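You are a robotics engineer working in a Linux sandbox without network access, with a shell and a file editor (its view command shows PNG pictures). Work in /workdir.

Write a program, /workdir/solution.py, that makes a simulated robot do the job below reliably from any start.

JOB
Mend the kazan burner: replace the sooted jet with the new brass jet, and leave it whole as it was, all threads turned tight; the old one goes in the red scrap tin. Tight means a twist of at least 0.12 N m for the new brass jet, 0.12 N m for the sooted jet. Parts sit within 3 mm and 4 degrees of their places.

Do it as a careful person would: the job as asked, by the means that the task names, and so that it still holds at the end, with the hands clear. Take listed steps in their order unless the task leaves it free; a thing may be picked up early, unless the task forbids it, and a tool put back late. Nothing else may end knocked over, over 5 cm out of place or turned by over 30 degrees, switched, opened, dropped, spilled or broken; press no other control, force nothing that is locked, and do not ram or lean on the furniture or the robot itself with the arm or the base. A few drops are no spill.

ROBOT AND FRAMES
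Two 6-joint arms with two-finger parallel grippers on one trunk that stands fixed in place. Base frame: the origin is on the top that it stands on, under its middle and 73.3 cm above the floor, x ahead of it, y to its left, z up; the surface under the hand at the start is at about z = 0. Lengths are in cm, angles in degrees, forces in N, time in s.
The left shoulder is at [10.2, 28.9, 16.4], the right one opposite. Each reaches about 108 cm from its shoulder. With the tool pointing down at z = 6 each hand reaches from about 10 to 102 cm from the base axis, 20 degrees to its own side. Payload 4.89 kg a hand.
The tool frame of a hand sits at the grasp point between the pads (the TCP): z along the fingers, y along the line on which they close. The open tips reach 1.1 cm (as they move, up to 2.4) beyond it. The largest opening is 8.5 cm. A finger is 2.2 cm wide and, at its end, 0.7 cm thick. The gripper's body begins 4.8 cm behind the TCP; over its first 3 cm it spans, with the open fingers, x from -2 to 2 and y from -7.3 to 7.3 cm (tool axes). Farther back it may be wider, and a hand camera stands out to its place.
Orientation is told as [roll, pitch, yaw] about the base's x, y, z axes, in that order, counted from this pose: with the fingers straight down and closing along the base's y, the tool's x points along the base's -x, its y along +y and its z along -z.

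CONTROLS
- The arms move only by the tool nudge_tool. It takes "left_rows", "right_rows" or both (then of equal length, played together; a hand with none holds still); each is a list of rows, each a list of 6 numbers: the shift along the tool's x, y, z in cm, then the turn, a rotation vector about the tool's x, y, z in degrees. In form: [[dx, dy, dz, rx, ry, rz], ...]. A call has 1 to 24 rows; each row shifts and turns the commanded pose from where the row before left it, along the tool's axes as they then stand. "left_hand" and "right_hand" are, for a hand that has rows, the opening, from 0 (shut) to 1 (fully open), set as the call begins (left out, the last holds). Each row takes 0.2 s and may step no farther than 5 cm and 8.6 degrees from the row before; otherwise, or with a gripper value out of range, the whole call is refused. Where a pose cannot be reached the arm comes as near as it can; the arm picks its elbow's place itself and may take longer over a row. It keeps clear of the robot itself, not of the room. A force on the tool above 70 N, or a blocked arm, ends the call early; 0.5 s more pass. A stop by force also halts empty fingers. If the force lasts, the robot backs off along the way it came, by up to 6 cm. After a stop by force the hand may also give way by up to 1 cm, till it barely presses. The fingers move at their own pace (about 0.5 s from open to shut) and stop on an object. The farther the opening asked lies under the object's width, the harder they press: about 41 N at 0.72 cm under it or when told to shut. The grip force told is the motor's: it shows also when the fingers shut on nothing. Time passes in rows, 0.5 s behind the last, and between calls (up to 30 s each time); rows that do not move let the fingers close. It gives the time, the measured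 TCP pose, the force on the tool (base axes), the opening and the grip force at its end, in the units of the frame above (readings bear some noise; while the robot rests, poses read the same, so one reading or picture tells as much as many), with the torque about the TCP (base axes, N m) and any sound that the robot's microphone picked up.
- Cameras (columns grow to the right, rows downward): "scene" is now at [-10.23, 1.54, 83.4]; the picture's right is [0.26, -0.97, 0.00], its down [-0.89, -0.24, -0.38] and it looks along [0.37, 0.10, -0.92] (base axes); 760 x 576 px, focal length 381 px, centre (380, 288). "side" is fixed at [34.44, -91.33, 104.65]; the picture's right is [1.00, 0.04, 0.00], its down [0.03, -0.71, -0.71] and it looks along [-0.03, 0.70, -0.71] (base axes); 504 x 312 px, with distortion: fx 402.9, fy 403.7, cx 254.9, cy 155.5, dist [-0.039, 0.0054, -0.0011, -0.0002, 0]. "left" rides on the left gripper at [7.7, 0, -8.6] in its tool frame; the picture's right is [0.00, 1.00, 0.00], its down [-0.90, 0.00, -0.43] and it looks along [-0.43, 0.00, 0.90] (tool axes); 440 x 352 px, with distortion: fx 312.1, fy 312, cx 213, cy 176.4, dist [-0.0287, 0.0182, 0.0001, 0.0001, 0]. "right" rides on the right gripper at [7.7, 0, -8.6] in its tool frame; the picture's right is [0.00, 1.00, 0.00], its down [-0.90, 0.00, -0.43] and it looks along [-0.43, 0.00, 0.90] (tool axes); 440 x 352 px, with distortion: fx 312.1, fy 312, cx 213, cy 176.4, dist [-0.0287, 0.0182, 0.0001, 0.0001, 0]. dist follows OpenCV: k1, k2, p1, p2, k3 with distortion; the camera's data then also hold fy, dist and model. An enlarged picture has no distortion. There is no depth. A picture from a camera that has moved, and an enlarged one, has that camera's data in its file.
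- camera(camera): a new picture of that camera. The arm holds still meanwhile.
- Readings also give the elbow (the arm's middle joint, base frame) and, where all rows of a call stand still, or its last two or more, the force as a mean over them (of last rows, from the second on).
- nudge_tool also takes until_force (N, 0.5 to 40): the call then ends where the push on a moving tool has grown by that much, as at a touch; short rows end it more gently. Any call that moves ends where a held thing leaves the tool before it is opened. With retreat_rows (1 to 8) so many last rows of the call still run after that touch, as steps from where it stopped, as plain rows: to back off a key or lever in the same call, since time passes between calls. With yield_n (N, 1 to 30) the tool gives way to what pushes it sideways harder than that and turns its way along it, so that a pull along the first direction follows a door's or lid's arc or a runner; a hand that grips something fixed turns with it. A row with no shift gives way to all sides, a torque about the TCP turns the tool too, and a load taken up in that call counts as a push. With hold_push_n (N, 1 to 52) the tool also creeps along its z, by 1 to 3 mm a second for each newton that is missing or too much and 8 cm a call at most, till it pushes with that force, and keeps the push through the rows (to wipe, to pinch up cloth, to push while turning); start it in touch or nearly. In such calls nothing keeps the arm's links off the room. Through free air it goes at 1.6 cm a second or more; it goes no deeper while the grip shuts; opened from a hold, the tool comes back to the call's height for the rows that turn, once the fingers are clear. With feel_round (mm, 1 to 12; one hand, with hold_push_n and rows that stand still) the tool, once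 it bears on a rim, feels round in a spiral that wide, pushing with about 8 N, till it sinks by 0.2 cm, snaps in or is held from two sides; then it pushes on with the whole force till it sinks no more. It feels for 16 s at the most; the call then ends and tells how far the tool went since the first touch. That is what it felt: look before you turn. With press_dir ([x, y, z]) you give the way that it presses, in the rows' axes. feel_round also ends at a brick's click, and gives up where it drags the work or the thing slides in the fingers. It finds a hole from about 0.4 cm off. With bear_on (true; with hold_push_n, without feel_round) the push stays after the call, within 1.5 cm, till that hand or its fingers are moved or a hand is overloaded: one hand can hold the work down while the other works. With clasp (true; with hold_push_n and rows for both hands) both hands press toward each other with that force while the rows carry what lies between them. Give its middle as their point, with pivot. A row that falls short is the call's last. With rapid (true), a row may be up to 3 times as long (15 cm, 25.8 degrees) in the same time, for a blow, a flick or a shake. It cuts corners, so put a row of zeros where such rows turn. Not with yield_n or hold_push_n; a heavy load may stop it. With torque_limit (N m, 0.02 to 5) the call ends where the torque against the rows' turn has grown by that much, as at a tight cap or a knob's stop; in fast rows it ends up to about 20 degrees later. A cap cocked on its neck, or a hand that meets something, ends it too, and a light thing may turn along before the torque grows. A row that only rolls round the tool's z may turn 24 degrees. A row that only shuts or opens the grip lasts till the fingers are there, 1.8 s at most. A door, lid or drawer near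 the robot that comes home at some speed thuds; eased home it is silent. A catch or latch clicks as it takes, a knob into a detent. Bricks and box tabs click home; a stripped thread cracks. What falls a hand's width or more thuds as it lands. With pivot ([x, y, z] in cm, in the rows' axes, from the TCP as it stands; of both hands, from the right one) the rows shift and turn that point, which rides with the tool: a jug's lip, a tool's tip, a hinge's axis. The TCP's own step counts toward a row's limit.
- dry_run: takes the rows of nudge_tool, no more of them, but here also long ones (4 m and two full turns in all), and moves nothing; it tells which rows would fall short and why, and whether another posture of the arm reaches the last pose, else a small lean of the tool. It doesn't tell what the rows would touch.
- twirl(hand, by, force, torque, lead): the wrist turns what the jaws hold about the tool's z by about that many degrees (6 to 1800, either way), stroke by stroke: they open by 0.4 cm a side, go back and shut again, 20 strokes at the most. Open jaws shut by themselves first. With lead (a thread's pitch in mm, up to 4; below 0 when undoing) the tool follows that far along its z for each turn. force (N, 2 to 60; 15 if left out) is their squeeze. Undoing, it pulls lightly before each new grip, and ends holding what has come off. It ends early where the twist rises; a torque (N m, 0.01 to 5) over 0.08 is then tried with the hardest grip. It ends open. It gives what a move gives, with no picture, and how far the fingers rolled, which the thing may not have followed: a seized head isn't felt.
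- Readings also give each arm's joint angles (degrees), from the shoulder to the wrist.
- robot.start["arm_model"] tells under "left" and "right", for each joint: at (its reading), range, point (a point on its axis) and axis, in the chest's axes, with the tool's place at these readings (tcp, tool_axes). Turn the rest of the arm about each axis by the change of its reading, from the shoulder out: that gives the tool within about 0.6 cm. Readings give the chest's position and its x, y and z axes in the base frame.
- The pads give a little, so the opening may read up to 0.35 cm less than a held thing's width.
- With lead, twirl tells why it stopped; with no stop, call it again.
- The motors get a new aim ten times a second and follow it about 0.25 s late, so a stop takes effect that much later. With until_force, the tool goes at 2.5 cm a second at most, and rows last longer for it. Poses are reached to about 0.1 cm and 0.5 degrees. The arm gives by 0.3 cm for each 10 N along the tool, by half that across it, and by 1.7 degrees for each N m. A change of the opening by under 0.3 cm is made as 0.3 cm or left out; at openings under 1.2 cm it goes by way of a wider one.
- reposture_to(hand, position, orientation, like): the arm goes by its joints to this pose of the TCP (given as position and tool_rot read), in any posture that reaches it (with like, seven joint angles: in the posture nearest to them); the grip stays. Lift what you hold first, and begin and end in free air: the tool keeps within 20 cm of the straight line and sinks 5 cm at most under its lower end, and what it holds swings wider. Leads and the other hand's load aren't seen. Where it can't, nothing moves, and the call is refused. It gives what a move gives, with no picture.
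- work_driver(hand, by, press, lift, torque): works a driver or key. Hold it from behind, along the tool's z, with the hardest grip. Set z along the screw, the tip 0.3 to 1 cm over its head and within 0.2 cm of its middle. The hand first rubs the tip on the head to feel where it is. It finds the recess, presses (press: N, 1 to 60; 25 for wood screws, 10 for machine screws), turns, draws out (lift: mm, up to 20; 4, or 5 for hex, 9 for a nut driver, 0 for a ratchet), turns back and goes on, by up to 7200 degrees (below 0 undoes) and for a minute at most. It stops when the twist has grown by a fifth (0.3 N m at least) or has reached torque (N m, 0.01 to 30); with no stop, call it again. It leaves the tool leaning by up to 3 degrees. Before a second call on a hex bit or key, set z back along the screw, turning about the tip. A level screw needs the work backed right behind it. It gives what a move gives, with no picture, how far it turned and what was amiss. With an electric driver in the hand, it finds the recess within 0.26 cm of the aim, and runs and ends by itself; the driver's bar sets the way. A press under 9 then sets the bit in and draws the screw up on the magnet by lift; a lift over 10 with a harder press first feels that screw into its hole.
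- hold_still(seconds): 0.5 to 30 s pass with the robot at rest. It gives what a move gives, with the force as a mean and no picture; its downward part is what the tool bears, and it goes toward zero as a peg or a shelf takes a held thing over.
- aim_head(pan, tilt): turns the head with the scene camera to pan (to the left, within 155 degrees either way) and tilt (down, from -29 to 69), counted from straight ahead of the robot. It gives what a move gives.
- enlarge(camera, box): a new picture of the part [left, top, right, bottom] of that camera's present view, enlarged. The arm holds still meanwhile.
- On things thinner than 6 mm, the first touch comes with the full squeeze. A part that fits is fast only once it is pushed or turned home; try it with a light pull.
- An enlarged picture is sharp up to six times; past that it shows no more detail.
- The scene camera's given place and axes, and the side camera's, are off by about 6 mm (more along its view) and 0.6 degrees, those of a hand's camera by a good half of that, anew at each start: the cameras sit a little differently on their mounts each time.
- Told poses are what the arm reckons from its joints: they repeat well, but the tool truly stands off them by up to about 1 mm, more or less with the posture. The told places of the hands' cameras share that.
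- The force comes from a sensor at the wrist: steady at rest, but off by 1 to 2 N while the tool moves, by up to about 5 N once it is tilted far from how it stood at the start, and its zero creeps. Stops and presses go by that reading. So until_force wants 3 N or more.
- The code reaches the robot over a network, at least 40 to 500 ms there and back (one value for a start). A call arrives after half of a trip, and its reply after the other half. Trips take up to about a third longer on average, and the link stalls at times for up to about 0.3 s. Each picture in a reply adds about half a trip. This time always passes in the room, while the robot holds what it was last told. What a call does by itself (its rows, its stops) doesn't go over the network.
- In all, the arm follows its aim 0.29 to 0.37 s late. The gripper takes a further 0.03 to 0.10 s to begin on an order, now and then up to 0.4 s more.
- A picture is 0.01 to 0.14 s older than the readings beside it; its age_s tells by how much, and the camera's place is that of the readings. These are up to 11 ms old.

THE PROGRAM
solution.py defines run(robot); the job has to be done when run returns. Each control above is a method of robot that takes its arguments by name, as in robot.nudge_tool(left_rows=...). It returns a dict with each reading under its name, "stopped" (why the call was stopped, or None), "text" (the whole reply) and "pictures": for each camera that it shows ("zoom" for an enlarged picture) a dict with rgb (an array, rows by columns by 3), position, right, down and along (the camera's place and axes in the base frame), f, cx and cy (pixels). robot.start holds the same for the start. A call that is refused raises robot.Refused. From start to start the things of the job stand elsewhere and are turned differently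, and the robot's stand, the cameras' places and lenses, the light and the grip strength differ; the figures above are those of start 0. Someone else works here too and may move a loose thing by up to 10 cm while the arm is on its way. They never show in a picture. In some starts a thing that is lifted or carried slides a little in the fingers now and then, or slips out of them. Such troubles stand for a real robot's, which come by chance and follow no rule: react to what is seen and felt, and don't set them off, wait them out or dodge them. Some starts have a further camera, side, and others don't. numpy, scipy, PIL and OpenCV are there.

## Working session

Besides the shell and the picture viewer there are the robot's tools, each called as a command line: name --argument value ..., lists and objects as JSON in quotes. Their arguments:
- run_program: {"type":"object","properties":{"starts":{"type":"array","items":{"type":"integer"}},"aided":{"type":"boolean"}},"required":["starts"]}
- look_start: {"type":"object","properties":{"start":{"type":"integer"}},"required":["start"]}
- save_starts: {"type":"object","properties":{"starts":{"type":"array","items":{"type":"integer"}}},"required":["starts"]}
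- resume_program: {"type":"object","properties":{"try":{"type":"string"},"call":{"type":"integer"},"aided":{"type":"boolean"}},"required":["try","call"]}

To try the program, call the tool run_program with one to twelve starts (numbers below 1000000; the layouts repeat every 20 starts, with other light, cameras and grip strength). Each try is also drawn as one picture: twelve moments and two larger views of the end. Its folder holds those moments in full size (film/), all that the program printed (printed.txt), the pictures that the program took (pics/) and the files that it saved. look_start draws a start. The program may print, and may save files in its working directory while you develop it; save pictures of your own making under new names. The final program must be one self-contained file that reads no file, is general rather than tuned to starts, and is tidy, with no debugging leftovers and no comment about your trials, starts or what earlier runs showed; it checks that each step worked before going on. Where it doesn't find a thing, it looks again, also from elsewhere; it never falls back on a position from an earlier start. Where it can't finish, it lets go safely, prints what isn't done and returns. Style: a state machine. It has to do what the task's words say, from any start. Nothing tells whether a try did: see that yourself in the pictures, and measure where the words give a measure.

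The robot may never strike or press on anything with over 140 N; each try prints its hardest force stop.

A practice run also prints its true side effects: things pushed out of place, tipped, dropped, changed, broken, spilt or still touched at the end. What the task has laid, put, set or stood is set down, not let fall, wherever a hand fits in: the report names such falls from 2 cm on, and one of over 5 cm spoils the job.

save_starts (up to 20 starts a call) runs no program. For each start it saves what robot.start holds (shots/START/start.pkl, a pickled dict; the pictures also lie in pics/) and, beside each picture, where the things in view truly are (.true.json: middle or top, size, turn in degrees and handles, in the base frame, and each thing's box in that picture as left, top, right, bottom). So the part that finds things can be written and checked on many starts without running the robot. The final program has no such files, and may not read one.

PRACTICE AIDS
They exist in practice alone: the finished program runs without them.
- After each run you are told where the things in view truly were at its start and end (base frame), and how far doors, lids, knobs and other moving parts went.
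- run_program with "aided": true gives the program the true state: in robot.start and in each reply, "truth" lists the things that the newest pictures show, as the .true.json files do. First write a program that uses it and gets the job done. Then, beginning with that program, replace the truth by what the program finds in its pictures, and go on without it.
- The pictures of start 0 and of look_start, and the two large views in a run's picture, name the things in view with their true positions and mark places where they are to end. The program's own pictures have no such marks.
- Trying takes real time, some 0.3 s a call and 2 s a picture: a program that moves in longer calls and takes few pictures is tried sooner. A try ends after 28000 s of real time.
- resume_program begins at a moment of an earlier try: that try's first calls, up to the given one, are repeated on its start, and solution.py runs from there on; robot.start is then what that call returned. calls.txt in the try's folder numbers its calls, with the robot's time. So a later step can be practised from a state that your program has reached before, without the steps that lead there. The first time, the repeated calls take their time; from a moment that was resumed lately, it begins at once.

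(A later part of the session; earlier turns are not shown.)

```bash
cd /workdir && cat src/s4_arm.py src/s5_plan.py
```

```text
# ----------------------------------------------------------------------------------------- arm

TOUCHED, TWISTED, SANK, LOST, BLOCKED, SHORT = 'touched', 'twisted', 'sank', 'lost', 'blocked', 'short'
Posture = namedtuple('Posture', 'pan twist links')


class Arm:
    """One arm: its readings, its reach, and its motions through absolute poses."""
    UPPER_ARM, FOREARM, WRIST, HAND = 42.5, 39.2, 10.0, 24.2
    LINK_RADIUS, NEAREST, TWIST_LIMIT = 5.5, 27.0, 168.0
    ROWS, ROW_TURN = 24, 8.0

    def __init__(self, robot, side):
        self.robot, self.side, self.reading = robot, side, robot.start
        model = robot.start['arm_model'][side]
        chest = Pose(robot.start['chest position'], np.array(robot.start['chest axes']).T)
        joints = chest.world(np.array(model['point']))
        self.root = joints[0]
        self.offset = (joints[6] - joints[0]) @ chest.R @ model['axis'][1]

    def read(self, name):
        return np.array(self.reading[f'{self.side}_{name}'], float)

    @property
    def tool(self):
        return Pose(self.read('position'),
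                    Rotation.from_euler('xyz', self.read('tool_rot'), degrees=True).as_matrix() @ DOWN)

    @property
    def opening(self):
        return float(self.read('grip_width'))

    def posture(self, tool):
        """Shoulder pan, wrist twist and points along the outer links, or None out of reach."""
        wrist = tool.p - self.HAND * tool.axis
        away = length((wrist - self.root)[:2])
        pan = bearing(wrist - self.root) - np.degrees(np.arcsin(np.clip(self.offset / away, -1, 1)))
        ahead, aside = heading(pan), heading(pan + 90)
        link = unit(np.cross(tool.axis, aside))
        knuckle = wrist - self.WRIST * link
        forward, upward = (knuckle - self.root) @ ahead, (knuckle - self.root) @ Z
        span = np.hypot(forward, upward)
        if (min(away, length((tool.p - self.root)[:2])) < self.NEAREST - 8 * (tool.p[2] > 25)
                or abs(tool.axis @ aside) > 0.95 or not 16 < span < self.UPPER_ARM + self.FOREARM - 1):
            return None
        rise = np.arctan2(upward, forward) + np.arccos(
            (self.UPPER_ARM ** 2 + span ** 2 - self.FOREARM ** 2) / (2 * self.UPPER_ARM * span))
        elbow = self.root + self.UPPER_ARM * (np.cos(rise) * ahead + np.sin(rise) * Z)
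        twist = np.degrees(np.arctan2(np.cross(link, tool.R[:, 0]) @ tool.axis, -link @ tool.R[:, 0]))
        joint = knuckle - self.offset * aside
        return Posture(pan, twist, np.vstack([wrist, knuckle, (knuckle + joint) / 2, joint, along(joint, elbow, 8)]))

    def attitude(self, tool):
        """The tool's lean and its spin, counted so that the wrist never winds past its stop."""
        lean = lean_vector(-tool.axis)
        spin = bearing((turn(-lean) @ tool.R @ DOWN)[:, 0])
        posture = self.posture(tool)
        middle = posture.pan + posture.twist if posture else bearing(tool.p - self.root)
        return np.append(lean[:2], middle + wrapped(spin - middle))

    def blend(self, start, end, step, swing):
        """Poses on an arc round the shoulder from start to end, about a step and a swing apart at most."""
        first, last = (np.array([bearing(pose.p - self.root), length((pose.p - self.root)[:2]), pose.p[2],
                                 *self.attitude(pose)]) for pose in (start, end))
        change = last - first
        way = length(change[:3] * [np.radians(max(first[1], last[1])), 1, 1])
        count = max(1, int(np.ceil(max(way / step, length(change[3:]) / swing))))
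        return [Pose(self.root * [1, 1, 0] + away * heading(angle) + height * Z,
                     turn([x, y, 0]) @ turn(spin * Z) @ DOWN)
                for angle, away, height, x, y, spin in np.linspace(first, last, count + 1)]

    def steps(self, poses, step):
        """The way from the present pose through these poses, row by row. None among them is a pause."""
        steps = [self.tool]
        for pose in poses:
            here = steps[-1]
            move = here.inverse() @ (pose or here)
            vector = turn_vector(move.R)
            count = max(1, int(np.ceil(max(length(move.p) / step, length(vector) / self.ROW_TURN) - 1e-6)))
            steps += [here @ Pose(part * move.p, turn(part * vector)) for part in np.arange(1, count + 1) / count]
        return steps

    @staticmethod
    def rows(steps):
        moves = [a.inverse() @ b for a, b in zip(steps, steps[1:])]
        return [[round(float(value), 5) for value in (*move.p, *turn_vector(move.R))] for move in moves]

    def play(self, rows, opening=None, **options):
        """Plays rows and tells why they stopped, or None."""
        if opening is not None:
            options[f'{self.side}_hand'] = min(1.0, opening / 8.5)
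        self.reading = self.robot.nudge_tool(**{f'{self.side}_rows': rows}, **options)
        reason = self.reading['stopped']
        kinds = (('left the tool', LOST), ('torque', TWISTED), ('it sank', SANK), ('as much as was asked', TOUCHED))
        return next((kind for words, kind in kinds if words in reason), BLOCKED) if reason else None

    def follow(self, poses, step, opening=None, **options):
        """Moves through the poses and tells why it did not get to the last, or None."""
        steps = self.steps(poses, step)
        for first in range(0, len(steps) - 1, self.ROWS):
            part = steps[first:first + self.ROWS + 1]
            stop = self.play(self.rows(part), opening, **options)
            miss = self.tool.inverse() @ part[-1]
            if stop or length(miss.p) > 0.9 + 0.2 * step or length(turn_vector(miss.R)) > 5:
                return stop or SHORT
        return None

    def settle(self, pose):
        """Takes out what is left of the error after a longer move."""
        return self.follow([pose, None], 1.0)

    def rise(self, by, to=0, opening=None):
        """Goes straight up by a distance, and to a height at least."""
        self.follow([self.tool + max(by, to - self.tool.p[2]) * Z], 2.0, opening)

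    def set_fingers(self, opening):
        self.play([[0.0] * 6] * 2, opening)
        return self.opening

    def feel_round(self):
        """Feels for the place where the held thing sinks in, and tells whether it found one."""
        return self.play([[0.0] * 6] * 2, hold_push_n=6, feel_round=7) == SANK

    def reaches(self, poses):
        """Asks the robot whether it can pass through these poses."""
        stops = [self.tool, *filter(None, poses)]
        path = stops[:1] + [pose for a, b in zip(stops, stops[1:]) for pose in self.blend(a, b, 40, 70)[1:]]
        kept = np.unique(np.linspace(1, len(path) - 1, self.ROWS).round().astype(int))
        rows = self.rows([path[k] for k in (0, *kept)])
        return 'fall short' not in self.robot.dry_run(**{f'{self.side}_rows': rows})['text']

    def twirl(self, **options):
        self.reading = self.robot.twirl(hand=self.side, **options)
        return self.reading['stopped'] or ''


class HandCamera:
    """The camera on an arm's gripper."""

    def __init__(self, arm):
        picture = arm.robot.start['pictures'][arm.side]
        self.arm, self.eye = arm, Eye()
        self.focus, self.centre = picture['f'], np.array([picture['cx'], picture['cy']])
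        self.size = np.array(picture['rgb'].shape[1::-1])
        self.mount = arm.tool.inverse() @ camera_pose(picture)

    def aimed(self, point, distance, yaw, back, aside):
        """The tool pose that looks at a point from above, slanted back and aside by these angles."""
        axes = turn(yaw * Z) @ turn(-back * Y) @ turn(aside * X) @ np.column_stack([Y, X, -Z])
        return Pose(point - distance * axes[:, 2], axes) @ self.mount.inverse()

    def shoot(self, point=None, radius=None):
        """A view of all that the camera sees, or enlarged round a point."""
        low, high = np.zeros(2), self.size
        if point is not None:
            local = (self.arm.tool @ self.mount).local(point)
            middle = self.centre + self.focus * local[:2] / local[2]
            half = max(self.focus * radius / local[2], 30) * self.size / self.size[1]
            low, high = np.clip(middle - half, 0, self.size - 60), np.clip(middle + half, 60, self.size)
        reply = self.arm.robot.enlarge(camera=self.arm.side, box=[int(v) for v in (*low, *high)])
        hand = Body(hand_shape(round(self.arm.opening, 1)), self.arm.tool)
        return View(reply['pictures']['zoom'], self.eye, hand)


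# ------------------------------------------------------------------------------------ planning

TABLE, IN_TIN, SEAT, LOOSEN, TIGHTEN = 'the table', 'the tin', 'its seat', 'loosen', 'tighten'


class World:
    """Where everything was last seen or put."""

    def __init__(self):
        self.base, self.free, self.poses = None, None, {}

    def body(self, model):
        return Body(model.shape, self.poses[model], model.colour)

    def fixtures(self):
        return [MAST] + [Body(shape, self.base, colour) for colour, shape in BASE.items() if self.base]

    def bodies(self, *without):
        return [self.body(model) for model in self.poses if model not in without] + self.fixtures()

    def room(self, points, *without):
        """Distance of each point from the table and from all on it."""
        room = np.minimum(points[..., 2], nearest(self.bodies(*without), points))
        return np.minimum(room, self.free.room(points)) if self.free else room

    def oddness(self, model, pose):
        """How far a pose is from bearing on something without sinking into it, or from the open table."""
        skin = pose.world(model.shape.skin)
        astray = -self.free.bare(skin.mean(0)) if self.free else 0
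        return max(astray, abs(np.minimum(skin[:, 2], nearest(self.bodies(model), skin)).min()))

    def seat(self, model):
        return self.base + model.seat * Z

    def rests(self, model, pose):
        """The poses of rest on the table, in the tin and on the burner that lie very near to a pose."""
        middle, found = pose.world(model.shape.middle), []
        floor = TIN_FLOOR if self.over_tin(model, middle) else 0
        for tilt, height in [*((tilt, floor) for tilt in model.rests), (0, model.seat or 0)]:
            axes = turn(unit(lean_vector(pose.axis)) * (tilt - pose.tilt)) @ pose.R
            rest = model.resting(middle, axes) + height * Z
            if (abs((middle - rest.world(model.shape.middle))[2]) < model.play
                    and np.radians(abs(tilt - pose.tilt)) * model.shape.radius < model.play):
                found.append(rest)
        return found

    def landing(self, model, pose):
        """Where a thing would come to rest if it fell straight down from a pose."""
        if length((pose.p - self.base.p)[:2]) < 2 and pose.tilt < 20:
            return model.likest(self.seat(model), pose)
        return model.resting(pose.world(model.shape.middle), pose.R)

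    def seated(self, model):
        pose = self.poses[model]
        off = pose.world(model.shape.middle) - self.seat(model).world(model.shape.middle)
        twist = wrapped(pose.yaw - self.base.yaw, model.symmetry) if model.symmetry else 0
        return length(off[:2]) < 0.24 and abs(off[2]) < 0.1 and pose.tilt < 1 and abs(twist) < 2.8

    def on_stud(self, jet):
        if jet not in self.poses or jet.shape is not JET:
            return False
        off = self.body(jet).middle - self.seat(jet).world(jet.shape.middle)
        return length(off[:2]) < 0.4 and abs(off[2]) < 1.0 and self.poses[jet].tilt < 15

    def standing(self, model):
        """Whether it stands upright on the table, out of the burner's way."""
        pose = self.poses[model]
        clear = nearest(self.fixtures(), self.body(model).skin).min() > 1.5
        return pose.tilt < 5 and abs(pose.p[2]) < 0.35 and clear

    def over_tin(self, model, point):
        return model is not TIN and TIN in self.poses and (np.abs(self.poses[TIN].local(point)) < [4.6, 3.6, 2.6]).all()

    def in_tin(self, model):
        return model in self.poses and self.over_tin(model, self.body(model).middle)

    def lying_on(self, model):
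        """The other loose things that are in the way of lifting this one, the highest first."""
        rising = self.body(model).skin[::3, None] + np.arange(0.8, 14, 0.6)[:, None] * Z
        found = [other for other in self.poses if other not in (model, TIN) and not self.on_stud(other)
                 and (self.body(other).distance(rising) < -0.12).sum() > 5]
        return sorted(found, key=lambda other: -self.body(other).skin[:, 2].max())

    def near(self, place, gap):
        """The loose things that can be seen from above and lie within a gap of a place."""
        return [model for model in self.poses if not (self.lying_on(model) or self.on_stud(model))
                and length((self.body(model).middle - place)[:2]) < gap + model.shape.radius]


Transfer = namedtuple('Transfer', 'cost grip pick place target')


class Planner:
    """Chooses grips, places and routes that keep the hand, the wrist and the load clear."""
    STANDOFF = 3.5
    MOST_TILT = 72

    def __init__(self, arm, world):
        self.arm, self.world = arm, world
        self.failed, self.blocked = Counter(), []

    def gaps(self, tool, opening, *without):
        """Clearances of the points of hand and wrist at a pose, or None where the arm cannot go."""
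        posture = self.arm.posture(tool)
        if posture is None or abs(posture.twist) > self.arm.TWIST_LIMIT:
            return None
        shape = hand_shape(opening)
        return np.concatenate([self.world.room(tool.world(shape.skin), *without) - 0.25 * (shape.grain - 0.45),
                               self.world.room(posture.links, *without) - self.arm.LINK_RADIUS])

    def access(self, model, tool, opening):
        """The cost of coming down to a pose and away again, infinite where something is in the way."""
        back = tool + -self.STANDOFF * tool.axis
        cost = 0.0
        for pose in (tool, tool + -1.5 * tool.axis, back, back + 4 * Z, back + 9 * Z):
            gaps = self.gaps(pose, opening, model)
            if gaps is None or gaps.min() < 0.03:
                return np.inf
            cost += 25 * np.exp(-gaps / 1.2).mean()
        return cost

    def strain(self, tool):
        """The cost of a posture, before looking at what is round it."""
        tilt = 180 - tool.tilt
        posture = self.arm.posture(tool) if tilt < self.MOST_TILT else None
        if posture is None or abs(posture.twist) > self.arm.TWIST_LIMIT:
            return np.inf
        return 0.04 * tilt + (posture.twist / 110) ** 2

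    def picks(self, model, pose, among):
        """Those of the grips that can be taken, as (cost, grip), the best first."""
        found = []
        for grip in among:
            tool = pose @ grip.tool
            cost = grip.cost + self.strain(tool) + 2 * self.failed[grip.tool]
            if np.isfinite(cost):
                access = self.access(model, tool, grip.opening)
                if np.isinf(access):
                    grip = grip._replace(opening=round(grip.width + 0.6, 1))
                    access = self.access(model, tool, grip.opening) + 3
                found.append((cost + access, grip))
        return cheapest(found)

    def transfers(self, model, pose, picks, targets):
        """Ways to take a thing from a pose to a target, the best first. targets(grip) gives (cost, pose)."""
        options = []
        for cost, grip in picks:
            pick = pose @ grip.tool
            start = self.arm.attitude(pick)
            for extra, target in targets(grip):
                place = target @ grip.tool
                extra += self.strain(place)
                if np.isfinite(extra):
                    extra += 0.02 * length(self.arm.attitude(place) - start)
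                    options.append(Transfer(cost + extra, grip, pick, place, target))
        found = []
        for way in cheapest(options)[:400]:
            if len(found) >= 12 and way.cost + 1 > found[0].cost:
                break
            way = way._replace(cost=way.cost + self.access(model, way.place, way.grip.opening))
            found = cheapest(found + [way])
        return found

    def spots(self, model, near, gap=3.0, taken=(), count=14):
        """Free places on the table for a thing, as (cost, place). taken are (place, radius) to keep free."""
        world, radius = self.world, model.shape.radius
        places = lattice((0, -50, 0), (90, 90, 1), 2).reshape(-1, 3)
        room = np.min([world.free.bare(places), length(places - world.base.p) - 12, length(places) - 9], axis=0)
        discs = [(world.body(m).middle * [1, 1, 0], m.shape.radius) for m in world.poses if m is not model]
        for place, size in [*discs, *taken, *self.blocked]:
            room = np.minimum(room, length(places - place) - size)
        reach = length((places - self.arm.root)[:, :2])
        cost = (0.12 * length((places - near)[:, :2]) + 7 * np.exp((radius + gap - room) / 3.5)
                + 0.4 * np.maximum(0, np.maximum(36 - reach, reach - 65)) + 0.3 * np.maximum(0, 22 - places[:, 0]))
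        cost[(room < radius + gap) | (reach < self.arm.NEAREST + 3)] = np.inf
        found = []
        for value, place in cheapest(zip(cost, places)):
            if len(found) < count and all(length(place - other) > 5 for _, other in found):
                found.append((value, place))
        return found

    def parking(self, model, near):
        """Places for a thing that leave the nearer ones, and the ways there, to the parts still under it."""
        taken, base = [], self.world.base.p
        for part in STACK[:STACK.index(model)] if model in STACK else []:
            if part in self.world.poses and not self.world.standing(part):
                for _, place in self.spots(part, base, taken=taken, count=1):
                    taken += [(point, part.shape.radius) for point in (place, (place + base) / 2)]
        return self.spots(model, near, taken=taken) or self.spots(model, near, gap=1.0)

    @staticmethod
    def spun_for(grip, model, pose):
        """A pose, spun about the thing's axis so that the hand lies square to it, and then the other way up."""
        across = min(grip.tool.R.T[1::-1], key=lambda side: round(abs(side[2]), 2))
        return [model.resting(pose.world(model.shape.middle), pose.R @ turn((square - bearing(across)) * Z))
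                for square in (90, 270)]

    def raisings(self, model, pose, picks, spots):
        """Ways to stand a thing upright at one of the spots, facing any way."""
        targets = [(cost, Pose(place, turn(yaw * Z))) for cost, place in spots
                   for yaw in pose.yaw + np.arange(0, 360, 30)]
        leans = {grip.lean for _, grip in picks if grip.upright}
        best = [pick for lean in leans for pick in [pick for pick in picks if pick[1].lean == lean][:8]]
        return self.transfers(model, pose, best, lambda grip: targets)

    def layings(self, model, pose, picks, lays):
        """Ways to lay a thing on its side in one of these poses, given as (cost, pose)."""
        return self.transfers(model, pose, picks[:30], lambda grip: [
            (cost, spun) for cost, laid in lays for spun in self.spun_for(grip, model, laid)])

    def to_table(self, model, pose, picks):
        """Ways to stand a thing upright on the table, or else to lay it where it can be stood up next."""
        ways = self.raisings(model, pose, picks, self.parking(model, pose.p))
        if ways or not model.halfway:
            return ways
        lays, upright = [], [grip for grip in model.grips if grip.upright]
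        for cost, place in self.spots(model, pose.p, 8.0, count=4) or self.spots(model, pose.p, count=4):
            for facing in range(0, 360, 30):
                laid = model.resting(place, turn(facing * Z) @ turn(model.halfway * Y))
                onward = self.raisings(model, laid, self.picks(model, laid, upright)[:2], [(0, place)])
                lays += [(cost + way.cost, laid) for way in onward[:1]]
        return self.layings(model, pose, picks, lays)

    def to_tin(self, model, pose, picks):
        """Ways to put a thing in the middle of the tin, standing or lying."""
        place = self.world.poses[TIN].p * [1, 1, 0]
        lays = [(0, model.resting(place, turn(facing * Z) @ turn(90 * Y))) for facing in range(0, 360, 30)]
        ways = self.raisings(model, pose, picks, [(0, place)]) + self.layings(model, pose, picks, lays)
        return [way._replace(place=way.place + TIN_FLOOR * Z, target=way.target + TIN_FLOOR * Z) for way in cheapest(ways)]

    def to_seat(self, model, pose, picks):
        """Ways to the thing's seat on the burner, preferring the turn that it had there."""
        seat = self.world.seat(model)
        weight = 0.04 * (model in STACK)
        turns = [wrapped(angle) for angle in range(0, 360, model.symmetry or 5)]
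        targets = [(weight * abs(angle), seat.turned(angle * Z, seat.p)) for angle in turns]
        return self.transfers(model, pose, picks[:16], lambda grip: targets)

    def drag(self, model):
        """A pose with the shut fingertips on top of a hemmed-in thing, and a shift toward open space, or None."""
        body = self.world.body(model)
        skin, middle = body.skin, body.middle
        top = skin[np.argmax(skin[:, 2] - 0.3 * length((skin - middle)[:, :2]))]

        def crowding(shift):
            points = np.vstack([skin + part * shift for part in (0.2, 0.5, 1)])
            room = np.minimum(nearest(self.world.bodies(model), points), self.world.free.bare(points))
            return np.exp(-room).mean()

        shift = min((3 * heading(angle) for angle in range(0, 360, 15)), key=crowding)
        leans = [0 * Z] + [25 * heading(angle) for angle in range(0, 360, 45)]
        tools = [Pose(top, turn(lean) @ turn(yaw * Z) @ DOWN) @ Pose(-tip_reach(0) * Z)
                 for lean in leans for yaw in range(0, 360, 30)]
        costs = [self.strain(tool) + self.access(model, tool, 0) + self.access(model, tool + shift, 0) for tool in tools]
        return next(((tool, shift) for _, tool in cheapest(zip(costs, tools))), None)

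    def ways(self, model, goal, grip=None):
        """Ways to take a thing to a goal, with any grip or with the one that holds it."""
        pose = self.arm.tool @ grip.tool.inverse() if grip else self.world.poses[model]
        among = [option for option in model.grips if goal != SEAT or not option.lean]
        picks = [(0, grip)] if grip else self.picks(model, pose, among)
        return {TABLE: self.to_table, IN_TIN: self.to_tin, SEAT: self.to_seat}[goal](model, pose, picks)

    def lowest(self, tool, points, floor, margin, without):
        """The least height, not under the floor, to which the tool can come down with this margin."""
        height = max(floor, 45.0)
        while height > floor:
            pose = tool + (height - tool.p[2]) * Z
            spare = self.world.room(pose.world(points), *without).min() - margin
            if spare < 0.1:
                break
            height = max(floor, height - min(spare, 4.0))
        return height

    def detour(self, end, opening, load, bulge):
        """A route that bulges sideways by so much and climbs over what is in its way, as (cost, poses)."""
        start, step, margin = self.arm.tool, *((1.7, 1.3) if load else (3.5, 3.0))
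        poses = self.arm.blend(start, end, step, self.arm.ROW_TURN * 0.95)
        side = bulge * unit(np.cross(Z, end.p - start.p))
        poses = [pose + side * np.sin(angle) for pose, angle in zip(poses, np.linspace(0, np.pi, len(poses)))]
        points, without = hand_shape(opening).skin, ()
        floors = np.array([pose.p[2] for pose in poses])
        if load:
            points, without = np.vstack([points, load[1].tool.local(load[0].shape.skin)]), (load[0],)
            floors[1:-1] = floors.min()
        safe = np.array([self.lowest(pose, points, floor, margin, without) for pose, floor in zip(poses, floors)])
        heights = np.minimum(np.maximum.accumulate(safe), np.maximum.accumulate(safe[::-1])[::-1])
        heights = ndimage.maximum_filter1d(heights, 3)
        path = [pose + (height - pose.p[2]) * Z for pose, height in zip(poses, heights)]
        postures = [self.arm.posture(pose) for pose in path[1:-1]]
        tight = sum(posture is None or self.world.room(posture.links, *without).min() < self.arm.LINK_RADIUS
                    for posture in postures)
        pause = [None] * int(heights[0] > start.p[2] + 0.5)
        return (50 * tight + (heights.mean() + heights.max() + 0.25 * abs(bulge) if load else 0),
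                path[:1] + pause + path[1:] + [None, end + (safe[-1] - end.p[2]) * Z])

    def route(self, end, opening, load=None):
        """Poses that the arm can follow to a place above the end, or None; with a load, as low as may be.

        load is the thing held and its grip.
        """
        def options():
            direct = self.detour(end, opening, load, 0)
            if direct[0] < 15:
                yield direct
            far = length((end.p - self.arm.tool.p)[:2]) > 12
            yield from cheapest([direct] + [self.detour(end, opening, load, b) for b in (-10, 10, -20, 20) if far])

        return next((poses for _, poses in options() if self.arm.reaches(poses + [end])), None)
```

```bash
cd /workdir && cat src/s6_eyes.py
```

```text
# ------------------------------------------------------------------------------------- looking

class Scout:
    """Takes the empty hand about and finds things with its camera."""
    FIRST_LOOK = {'left': [(42, 44), (48, 14), (22, 4)], 'right': [(48, -20), (26, -20)]}
    SECOND_LOOK = [(26, -20), (44, -10), (36, 24), (48, 54)]
    LOW, HIGH = (-2, -48, -1), (76, 76, 19)

    def __init__(self, arm, world):
        self.arm, self.world = arm, world
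        self.planner, self.camera = Planner(arm, world), HandCamera(arm)

    def travel(self, end, opening=8.5):
        """Takes the empty hand over everything to a pose, and tells why it did not get there, or None."""
        route = self.planner.route(end, opening)
        if route is None:
            return SHORT
        stop = self.arm.follow(route, 4.0, opening) or self.arm.follow([end, None], 1.5)
        if stop == BLOCKED:
            self.arm.rise(6)
        return stop

    def look(self, point, radius, distance, slants, yaw=None):
        """Enlarged views of a point, one for each slant (back, aside) that the hand can take."""
        views, middle = [], bearing(point - self.arm.root)
        for back, aside in slants:
            now = self.arm.attitude(self.arm.tool)[2]
            yaws = sorted(middle + np.arange(-120, 151, 30), key=lambda a: abs(a - now) + abs(a - middle) / 3)
            for further, angle in itertools.product((0, 7, 14), yaws if yaw is None else [yaw]):
                tool = self.camera.aimed(point, distance + further, angle, back, aside)
                gaps = self.planner.gaps(tool, 8.5)
                stop = self.travel(tool) if gaps is not None and gaps.min() > 3 else SHORT
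                if stop is None:
                    views.append(self.camera.shoot(point, radius))
                if stop != SHORT:
                    break
        return views

    def overview(self, places=None):
        """Views straight down on these places, from as high as the arm reaches."""
        views = []
        for place in places or self.FIRST_LOOK[self.arm.side]:
            tools = [self.camera.aimed(np.array([*place, height]), 0, 0, 0, 0) for height in (60, 55, 50)]
            if any(self.arm.posture(tool) and self.travel(tool) is None for tool in tools):
                views.append(self.camera.shoot())
        return views

    def sightings(self, model, views, low=LOW, high=HIGH, guesses=()):
        """Poses that a thing may have in the pictures, the likeliest first."""
        if not views:
            return []
        world, others = self.world, self.world.bodies(model)
        cloud = Cloud(model.colour, views, others, world.free, low, high)
        rests = []
        for tilt in model.rests:
            poses = cloud.poses(model, tilt, model.resting((0, 0), turn(tilt * Y)).p[2], wanted=2)
            if tilt % 180 and poses:
                poses += [poses[0].turned(angle * Z, poses[0].world(model.shape.middle)) for angle in range(40, 360, 40)]
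            rests += [fit(model, pose, views, others, 0.7, level=True) for pose in poses]
        starts = [(seen.pose, 0.3) for seen in sorted(rests, key=lambda seen: -seen.merit)[:3]]
        if model is not TIN:
            poses = cloud.poses(model)
            starts += [(pose, 0.7) for pose in poses + [model.overturned(pose) for pose in poses[:2]]]
        found = []
        for pose, reach in [(guess, 0.7) for guess in guesses] + starts:
            seen = fit(model, pose, views, others, reach)
            oddness = max(0, world.oddness(model, seen.pose) - 0.6 * model.play)
            if oddness < 1 and seen.agreement > 0.2:
                found.append((0.8 * oddness - seen.merit - 0.08 * (pose in guesses), seen))
        return [seen for _, seen in cheapest(found)]

    def examine(self, model, expected, leniency=0.0):
        """Looks closely where a thing should be. Stores its pose and tells whether it is there."""
        size, pose = model.shape.radius, expected
        for _ in range(3):
            middle = pose.world(model.shape.middle)
            views = self.look(middle, size + 1.8, max(21, 17 + 1.9 * size), [(16, 20), (16, -20)])
            if len(views) < 2:
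                views += self.look(middle, size + 1.8, max(26, 22 + 1.9 * size), [(0, 0), (30, 0)])
            found = self.sightings(model, views, middle - size - 3, middle + size + 3, [pose])
            if not found:
                return False
            pose, agreement, _ = found[0]
            if length(pose.world(model.shape.middle) - middle) < 1.8:
                break
        if agreement < model.sure - leniency:
            return False
        if model.reversible and pose.tilt > 90:
            pose = model.overturned(pose)
        for rest in self.world.rests(model, pose)[:1]:
            pose = fit(model, rest, views, self.world.bodies(model), 0.25, level=True).pose
        self.world.poses[model] = model.likest(pose, expected)
        return True

    def seek(self, model, guess, widely, leniency):
        """Seeks a lost thing round the pose where it may be, or over the whole table."""
        if widely:
            views, box = self.overview() + self.overview(self.SECOND_LOOK), (self.LOW, self.HIGH)
        else:
            views = self.look(guess.p * [1, 1, 0], 30, 52, [(0, 0), (24, 22), (24, -22)])
            box = (*(guess.p[:2] - 28), self.LOW[2]), (*(guess.p[:2] + 28), self.HIGH[2])
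        found = self.sightings(model, views, *box, [guess])
        for _ in range(3):
            if found and self.examine(model, found[0].pose, leniency):
                return True
            found = [seen for seen in found if length(seen.pose.p - found[0].pose.p) > 4]
        return False

    def find_ring(self, views):
        """The pose of the support ring on the burner, or None."""
        poses = Cloud('dark', views, [MAST], None, self.LOW, self.HIGH).poses(RING, 0, RING.seat) if views else []
        found = [fit(RING, pose.turned(angle * Z, pose.p), views, [], level=True)
                 for pose in poses for angle in (0, 45)]
        return next((seen.pose for _, seen in cheapest((-s.agreement, s) for s in found if s.agreement > 0.3)), None)

    def calibrate(self, ring):
        """Solves the camera's mount and the burner's pose together, from views all round the support ring."""
        world, top = self.world, ring.world(RING.shape.middle)
        world.base, world.poses[RING] = ring + -RING.seat * Z, ring
        middle = bearing(top - self.arm.root) + 20
        views = self.look(top, 11, 31, [(0, 0), (32, 0)], middle)
        views += self.look(top, 11, 42, [(0, 0)], middle + 100) + self.look(top, 11, 31, [(0, 0)], middle - 100)
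        views += self.look(top, 11, 31, [(25, 15)], middle - 60)
        seen = fit(RING, ring, views, [], 1.0, level=True, calibrate=True) if len(views) > 2 else None
        if seen is None or seen.agreement < 0.45:
            world.base, world.poses, self.camera.eye.error = None, {}, np.zeros(6)
            return False
        foot = seen.pose + -RING.seat * Z
        world.base = max((foot.turned(angle * Z, foot.p) for angle in range(0, 360, 90)),
                         key=lambda base: sum(view.read(view.share['brass'], base.world(PIPE_NUT)) for view in views))
        world.poses = {model: world.seat(model) for model in (OLD_JET, *STACK)}
        return True

    def true_up(self, stud):
        """Shifts all that is seen, so that the stud shows where the fingers have felt it."""
        world = self.world
        shift = (stud - world.base.p) * [1, 1, 0]
        if length(shift) < 0.5:
            self.camera.eye.shift += shift
            world.base += shift
            world.poses = {model: pose + shift for model, pose in world.poses.items()}
```

```bash
cd /workdir && cat src/s7_job.py
```

```text
# ------------------------------------------------------------------------------------- the job

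THREAD_PITCH = 1.25
TIGHT = 0.25
PROOF = 0.17


class GiveUp(Exception):
    """The job cannot be carried on."""


class Job:
    """The state machine. Each state is a method that returns the next state, or None at the end."""
    MOST_STEPS, MOST_TRIES = 600, 8

    def __init__(self, robot):
        self.robot = robot
        self.world, self.views = World(), []
        self.scout, self.helper = (Scout(Arm(robot, side), self.world) for side in ('left', 'right'))
        self.arm, self.planner = self.scout.arm, self.scout.planner
        self.thing = self.goal = self.way = self.grip = None
        self.doubted, self.fresh, self.last_seen, self.tries = [], set(), {}, Counter()
        self.fallen, self.jet_tight = set(), False

    def run(self):
        state = self.make_room
        try:
            for _ in range(self.MOST_STEPS):
                state = state()
                if state is None:
                    return
            raise GiveUp('too many steps')
        except Exception as reason:
            self.give_up(reason)

    # ---- helpers

    def count_try(self, what):
        self.tries[self.thing, what] += 1
        if self.tries[self.thing, what] > self.MOST_TRIES:
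            raise GiveUp(f'{self.thing.name}: no success with "{what}"')
        return self.tries[self.thing, what]

    def doubt(self, *models):
        self.doubted += [model for model in dict.fromkeys(models) if model not in self.doubted]

    def errand(self):
        """The next thing to handle and what to do with it, or None when all is done."""
        world = self.world
        if not self.jet_tight:
            if not (world.on_stud(NEW_JET) or world.standing(NEW_JET)):
                return NEW_JET, TABLE
            for part in reversed(STACK):
                if not world.standing(part):
                    return part, TABLE
            if world.on_stud(OLD_JET):
                return OLD_JET, LOOSEN
        if not world.in_tin(OLD_JET) or OLD_JET in self.fallen:
            return OLD_JET, IN_TIN
        if not self.jet_tight:
            return NEW_JET, TIGHTEN if world.on_stud(NEW_JET) else SEAT
        for level, part in enumerate(STACK):
            if not world.seated(part) or part in self.fallen:
                for upper in reversed(STACK[level + 1:]):
                    if not world.standing(upper):
                        return upper, TABLE
                return part, SEAT if world.poses[part].tilt < 15 else TABLE
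        return None

    def take_hold(self, grip, pick):
        """Comes down onto a thing, feeling for it, and tells whether the fingers got round it."""
        self.fresh.clear()
        back = pick + -self.planner.STANDOFF * pick.axis
        if self.scout.travel(back + 2 * Z, grip.opening):
            return False
        stop = self.arm.follow([back], 0.5, until_force=6) or self.arm.follow([pick], 0.5, until_force=4)
        if stop is None or (stop == TOUCHED and length(self.arm.tool.p - pick.p) < 0.35):
            return True
        self.arm.follow([back, back + 3 * Z], 1.0)
        return False

    def let_go(self, opening):
        self.grip = None
        self.arm.set_fingers(opening)
        self.arm.follow([self.arm.tool + -self.planner.STANDOFF * self.arm.tool.axis], 1.0)

    def hold_on_stud(self, rise):
        """Brings the open fingers round the jet on the stud, in line with its thread."""
        upright = self.world.seat(self.thing) + rise * Z
        for _, grip in self.planner.picks(self.thing, upright, [grip for grip in JET_GRIPS if not grip.lean])[:1]:
            if self.take_hold(grip, upright @ grip.tool):
                return grip
        self.doubt(self.thing)
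        return None

    def holding(self):
        return abs(self.arm.opening - self.grip.width) < 0.6

    # ---- states that find things

    def make_room(self):
        """The right arm looks over its half of the table, and then swings out of the way."""
        right = self.helper.arm
        self.arm.rise(0, 40, 8.5)
        right.rise(0, 40, 8.5)
        self.views = self.helper.overview()
        self.helper.travel(Pose(right.root * [1, 1, 0] + 58 * heading(-140) + 40 * Z, turn(-140 * Z) @ DOWN))
        return self.survey

    def survey(self):
        """Finds the burner from above, then the tin and the new jet, and maps the free table."""
        scout, world, views = self.scout, self.world, self.views
        for places in (None, scout.SECOND_LOOK):
            views += scout.overview(places)
            ring = scout.find_ring(views)
            if ring and scout.calibrate(ring):
                break
        else:
            raise GiveUp('the burner was not found')
        for model in (TIN, NEW_JET):
            self.last_seen[model] = world.base
            for seen in scout.sightings(model, views)[:1]:
                world.poses[model] = seen.pose
            world.free = FreeSpace(views, world.bodies())
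        self.doubt(TIN, NEW_JET)
        return self.choose

    def locate(self):
        """Looks at the thing where it was last known to be."""
        thing = self.thing
        if thing in self.world.poses:
            if self.scout.examine(thing, self.world.poses[thing]):
                return self.found
            self.last_seen[thing] = self.world.poses.pop(thing)
        return self.search

    def search(self):
        """Seeks a lost thing round where it was, and then over the whole table."""
        failures = self.count_try('search') - 1
        seen = self.scout.seek(self.thing, self.last_seen[self.thing], failures % 2, 0.025 * failures)
        return self.found if seen else self.search

    def found(self):
        self.fresh.add(self.thing)
        self.doubted.remove(self.thing)
        self.tries[self.thing, 'search'] = 0
        return self.choose

    # ---- states that decide

    def choose(self):
        """Looks at whatever is in doubt, and then takes up the next errand."""
        if self.doubted:
            self.thing = self.doubted[0]
            return self.locate
        errand = self.errand()
        if errand is None:
            self.doubt(*[model for model in (RING, CAP, TIN, OLD_JET) if model not in self.fresh])
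            return self.choose if self.doubted else self.finish
        self.thing, self.goal = errand
        for upper in self.world.lying_on(self.thing)[:1]:
            self.thing, self.goal = upper, TABLE
        needed = [TIN, self.thing] if self.thing is OLD_JET else [self.thing]
        self.doubt(*[model for model in needed if model not in self.fresh])
        if self.doubted:
            return self.choose
        self.count_try(self.goal)
        return {LOOSEN: self.loosen, TIGHTEN: self.tighten}.get(self.goal, self.plan)

    def plan(self):
        """Picks a place for the errand, and a grip unless the thing is held already."""
        for way in self.planner.ways(self.thing, self.goal, self.grip)[:12]:
            if self.arm.reaches([way.pick + 12 * Z, way.pick, way.place + 12 * Z, way.place]):
                self.way = way
                return self.carry if self.grip else self.grasp
        if self.goal != TABLE:
            self.goal = TABLE
            return self.plan
        if self.grip:
            raise GiveUp(f'no place for the {self.thing.name}')
        return self.drag

    # ---- states that move things

    def grasp(self):
        grip = self.way.grip
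        if self.take_hold(grip, self.way.pick):
            if abs(self.arm.set_fingers(0) - grip.width) < 0.35:
                self.grip = grip
                rise = (self.arm.tool.p - self.way.pick.p)[2]
                self.way = self.way._replace(place=self.way.place + rise * Z)
                return self.carry
            self.let_go(grip.opening)
        self.planner.failed[grip.tool] += 1
        self.doubt(self.thing)
        return self.choose

    def drag(self):
        """No grip fits round the thing: the fingertips draw it a little toward open space."""
        self.count_try('drag')
        self.fallen.discard(self.thing)
        self.fresh.clear()
        tool, shift = self.planner.drag(self.thing) or (None, None)
        if tool and self.scout.travel(tool + 4 * Z, 0) is None:
            if self.arm.follow([tool + -0.6 * Z], 0.3, until_force=4) == TOUCHED:
                self.arm.follow([self.arm.tool + shift], 0.2, hold_push_n=4)
            self.arm.rise(5)
        self.doubt(self.thing, *self.world.near(self.world.poses[self.thing].p, 3))
        return self.choose

    def carry(self):
        """Takes the thing, low and over nothing, to just above its place."""
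        route = self.planner.route(self.way.place, self.grip.width, (self.thing, self.grip))
        stop = (self.arm.follow(route, 1.8) or self.arm.settle(route[-1])) if route else SHORT
        if stop == LOST or not self.holding():
            return self.dropped
        return self.divert if stop else self.set_down

    def set_down(self):
        """Lowers the thing until its place bears it, and feels for its seat where it meets a rim."""
        way, threaded = self.way, self.goal == SEAT and self.thing is NEW_JET
        stop = self.arm.follow([way.place + -0.8 * Z], 0.22, until_force=8 if self.thing in STACK else 4)
        sank = False
        if stop == TOUCHED and self.goal == SEAT and (threaded or self.arm.tool.p[2] > way.place.p[2] + 0.55):
            sank = self.arm.feel_round()
        if stop == LOST or not self.holding():
            return self.dropped
        early = self.arm.tool.p[2] - way.place.p[2]
        if threaded:
            return self.start_thread if sank and early < 1.1 else self.divert
        if early > 1.0 and self.count_try('place') % 2:
            return self.divert
        self.let_go(way.grip.opening)
        self.world.poses[self.thing] = way.target
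        self.fallen.discard(self.thing)
        if self.goal != TABLE or stop != TOUCHED or abs(early) > 0.3:
            self.doubt(self.thing)
        return self.choose

    def divert(self):
        """Something is in the way of the held thing: it goes elsewhere on the table for now."""
        self.count_try('divert')
        place = self.way.target.p * [1, 1, 0]
        self.planner.blocked.append((place, 3.0))
        self.doubt(self.thing, *self.world.near(place, 15))
        self.arm.rise(2)
        self.goal = TABLE
        return self.plan

    def dropped(self):
        """The thing has left the fingers: it, and whatever it may have hit, must be found anew."""
        landing = self.world.landing(self.thing, self.arm.tool @ self.grip.tool.inverse())
        self.arm.rise(10, opening=self.grip.opening)
        self.grip = None
        self.world.poses.pop(self.thing)
        self.last_seen[self.thing] = landing
        self.fallen.add(self.thing)
        self.tries[self.thing, self.goal] -= 1
        self.count_try('hold')
        self.doubt(self.thing, *self.world.near(landing.p, 14))
        return self.choose

    # ---- states that turn the jets

    def loosen(self):
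        """Unscrews the old jet until a light pull lifts it, and keeps hold of it."""
        grip = self.hold_on_stud(0)
        if grip is None:
            return self.choose
        for attempt, torque in enumerate((0.6, 0.3, 0.3, 0.6)):
            self.arm.twirl(by=-1800, lead=-THREAD_PITCH, force=30, torque=torque)
            if attempt == 0:
                self.scout.true_up(self.arm.tool.p)
            self.arm.set_fingers(0)
            if self.arm.follow([self.arm.tool + Z], 0.25, until_force=12) in (None, LOST):
                self.grip, self.goal = grip, IN_TIN
                return self.plan if self.holding() else self.dropped
        self.let_go(grip.opening)
        self.doubt(OLD_JET)
        return self.choose

    def start_thread(self):
        """Turns the new jet under a light push until it has taken the thread."""
        self.arm.play([[0.0, 0.0, 0.0, 0.0, 0.0, 12.0]] * 5, hold_push_n=5, torque_limit=0.3)
        self.arm.twirl(by=500, lead=THREAD_PITCH, force=20, torque=TIGHT)
        self.let_go(self.way.grip.opening)
        self.world.poses[NEW_JET] = self.way.target + 0.2 * Z
        self.doubt(NEW_JET)
        return self.choose

    def tighten(self):
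        """Screws the new jet home, and proves it by a twist with a hard grip."""
        grip = self.hold_on_stud(0.3)
        if grip is None:
            return self.choose
        if 'rose' in self.arm.twirl(by=1500, lead=THREAD_PITCH, force=20, torque=TIGHT):
            self.arm.set_fingers(0)
            self.jet_tight = self.arm.play([[0.0, 0.0, 0.0, 0.0, 0.0, 0.4]] * 15, torque_limit=PROOF) == TWISTED
        self.let_go(grip.opening)
        self.world.poses[NEW_JET] = self.world.seat(NEW_JET)
        self.doubt(NEW_JET)
        return self.choose

    # ---- last states

    def finish(self):
        self.arm.rise(0, 38)
        print('The burner is whole again with the new jet tight, and the old jet is in the tin.')

    def give_up(self, reason):
        """Sets down what is held, clears the hand and tells what is left undone."""
        world = self.world
        if self.grip:
            self.arm.follow([self.arm.tool + -self.arm.tool.p[2] * Z], 0.5, until_force=8)
            self.let_go(self.grip.opening)
            world.poses.pop(self.thing, None)
        self.arm.rise(0, 38)
        undone = [] if self.jet_tight else ['the new jet is not tight on the burner']
        if not world.in_tin(OLD_JET):
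            undone.append('the old jet is not in the tin')
        undone += [f'the {part.name} is not in its place' for part in STACK
                   if world.base and not (part in world.poses and world.seated(part))]
        print(f'Stopped ({reason}). Not done: {"; ".join(undone) or "the last check"}.')


def run(robot):
    Job(robot).run()
```

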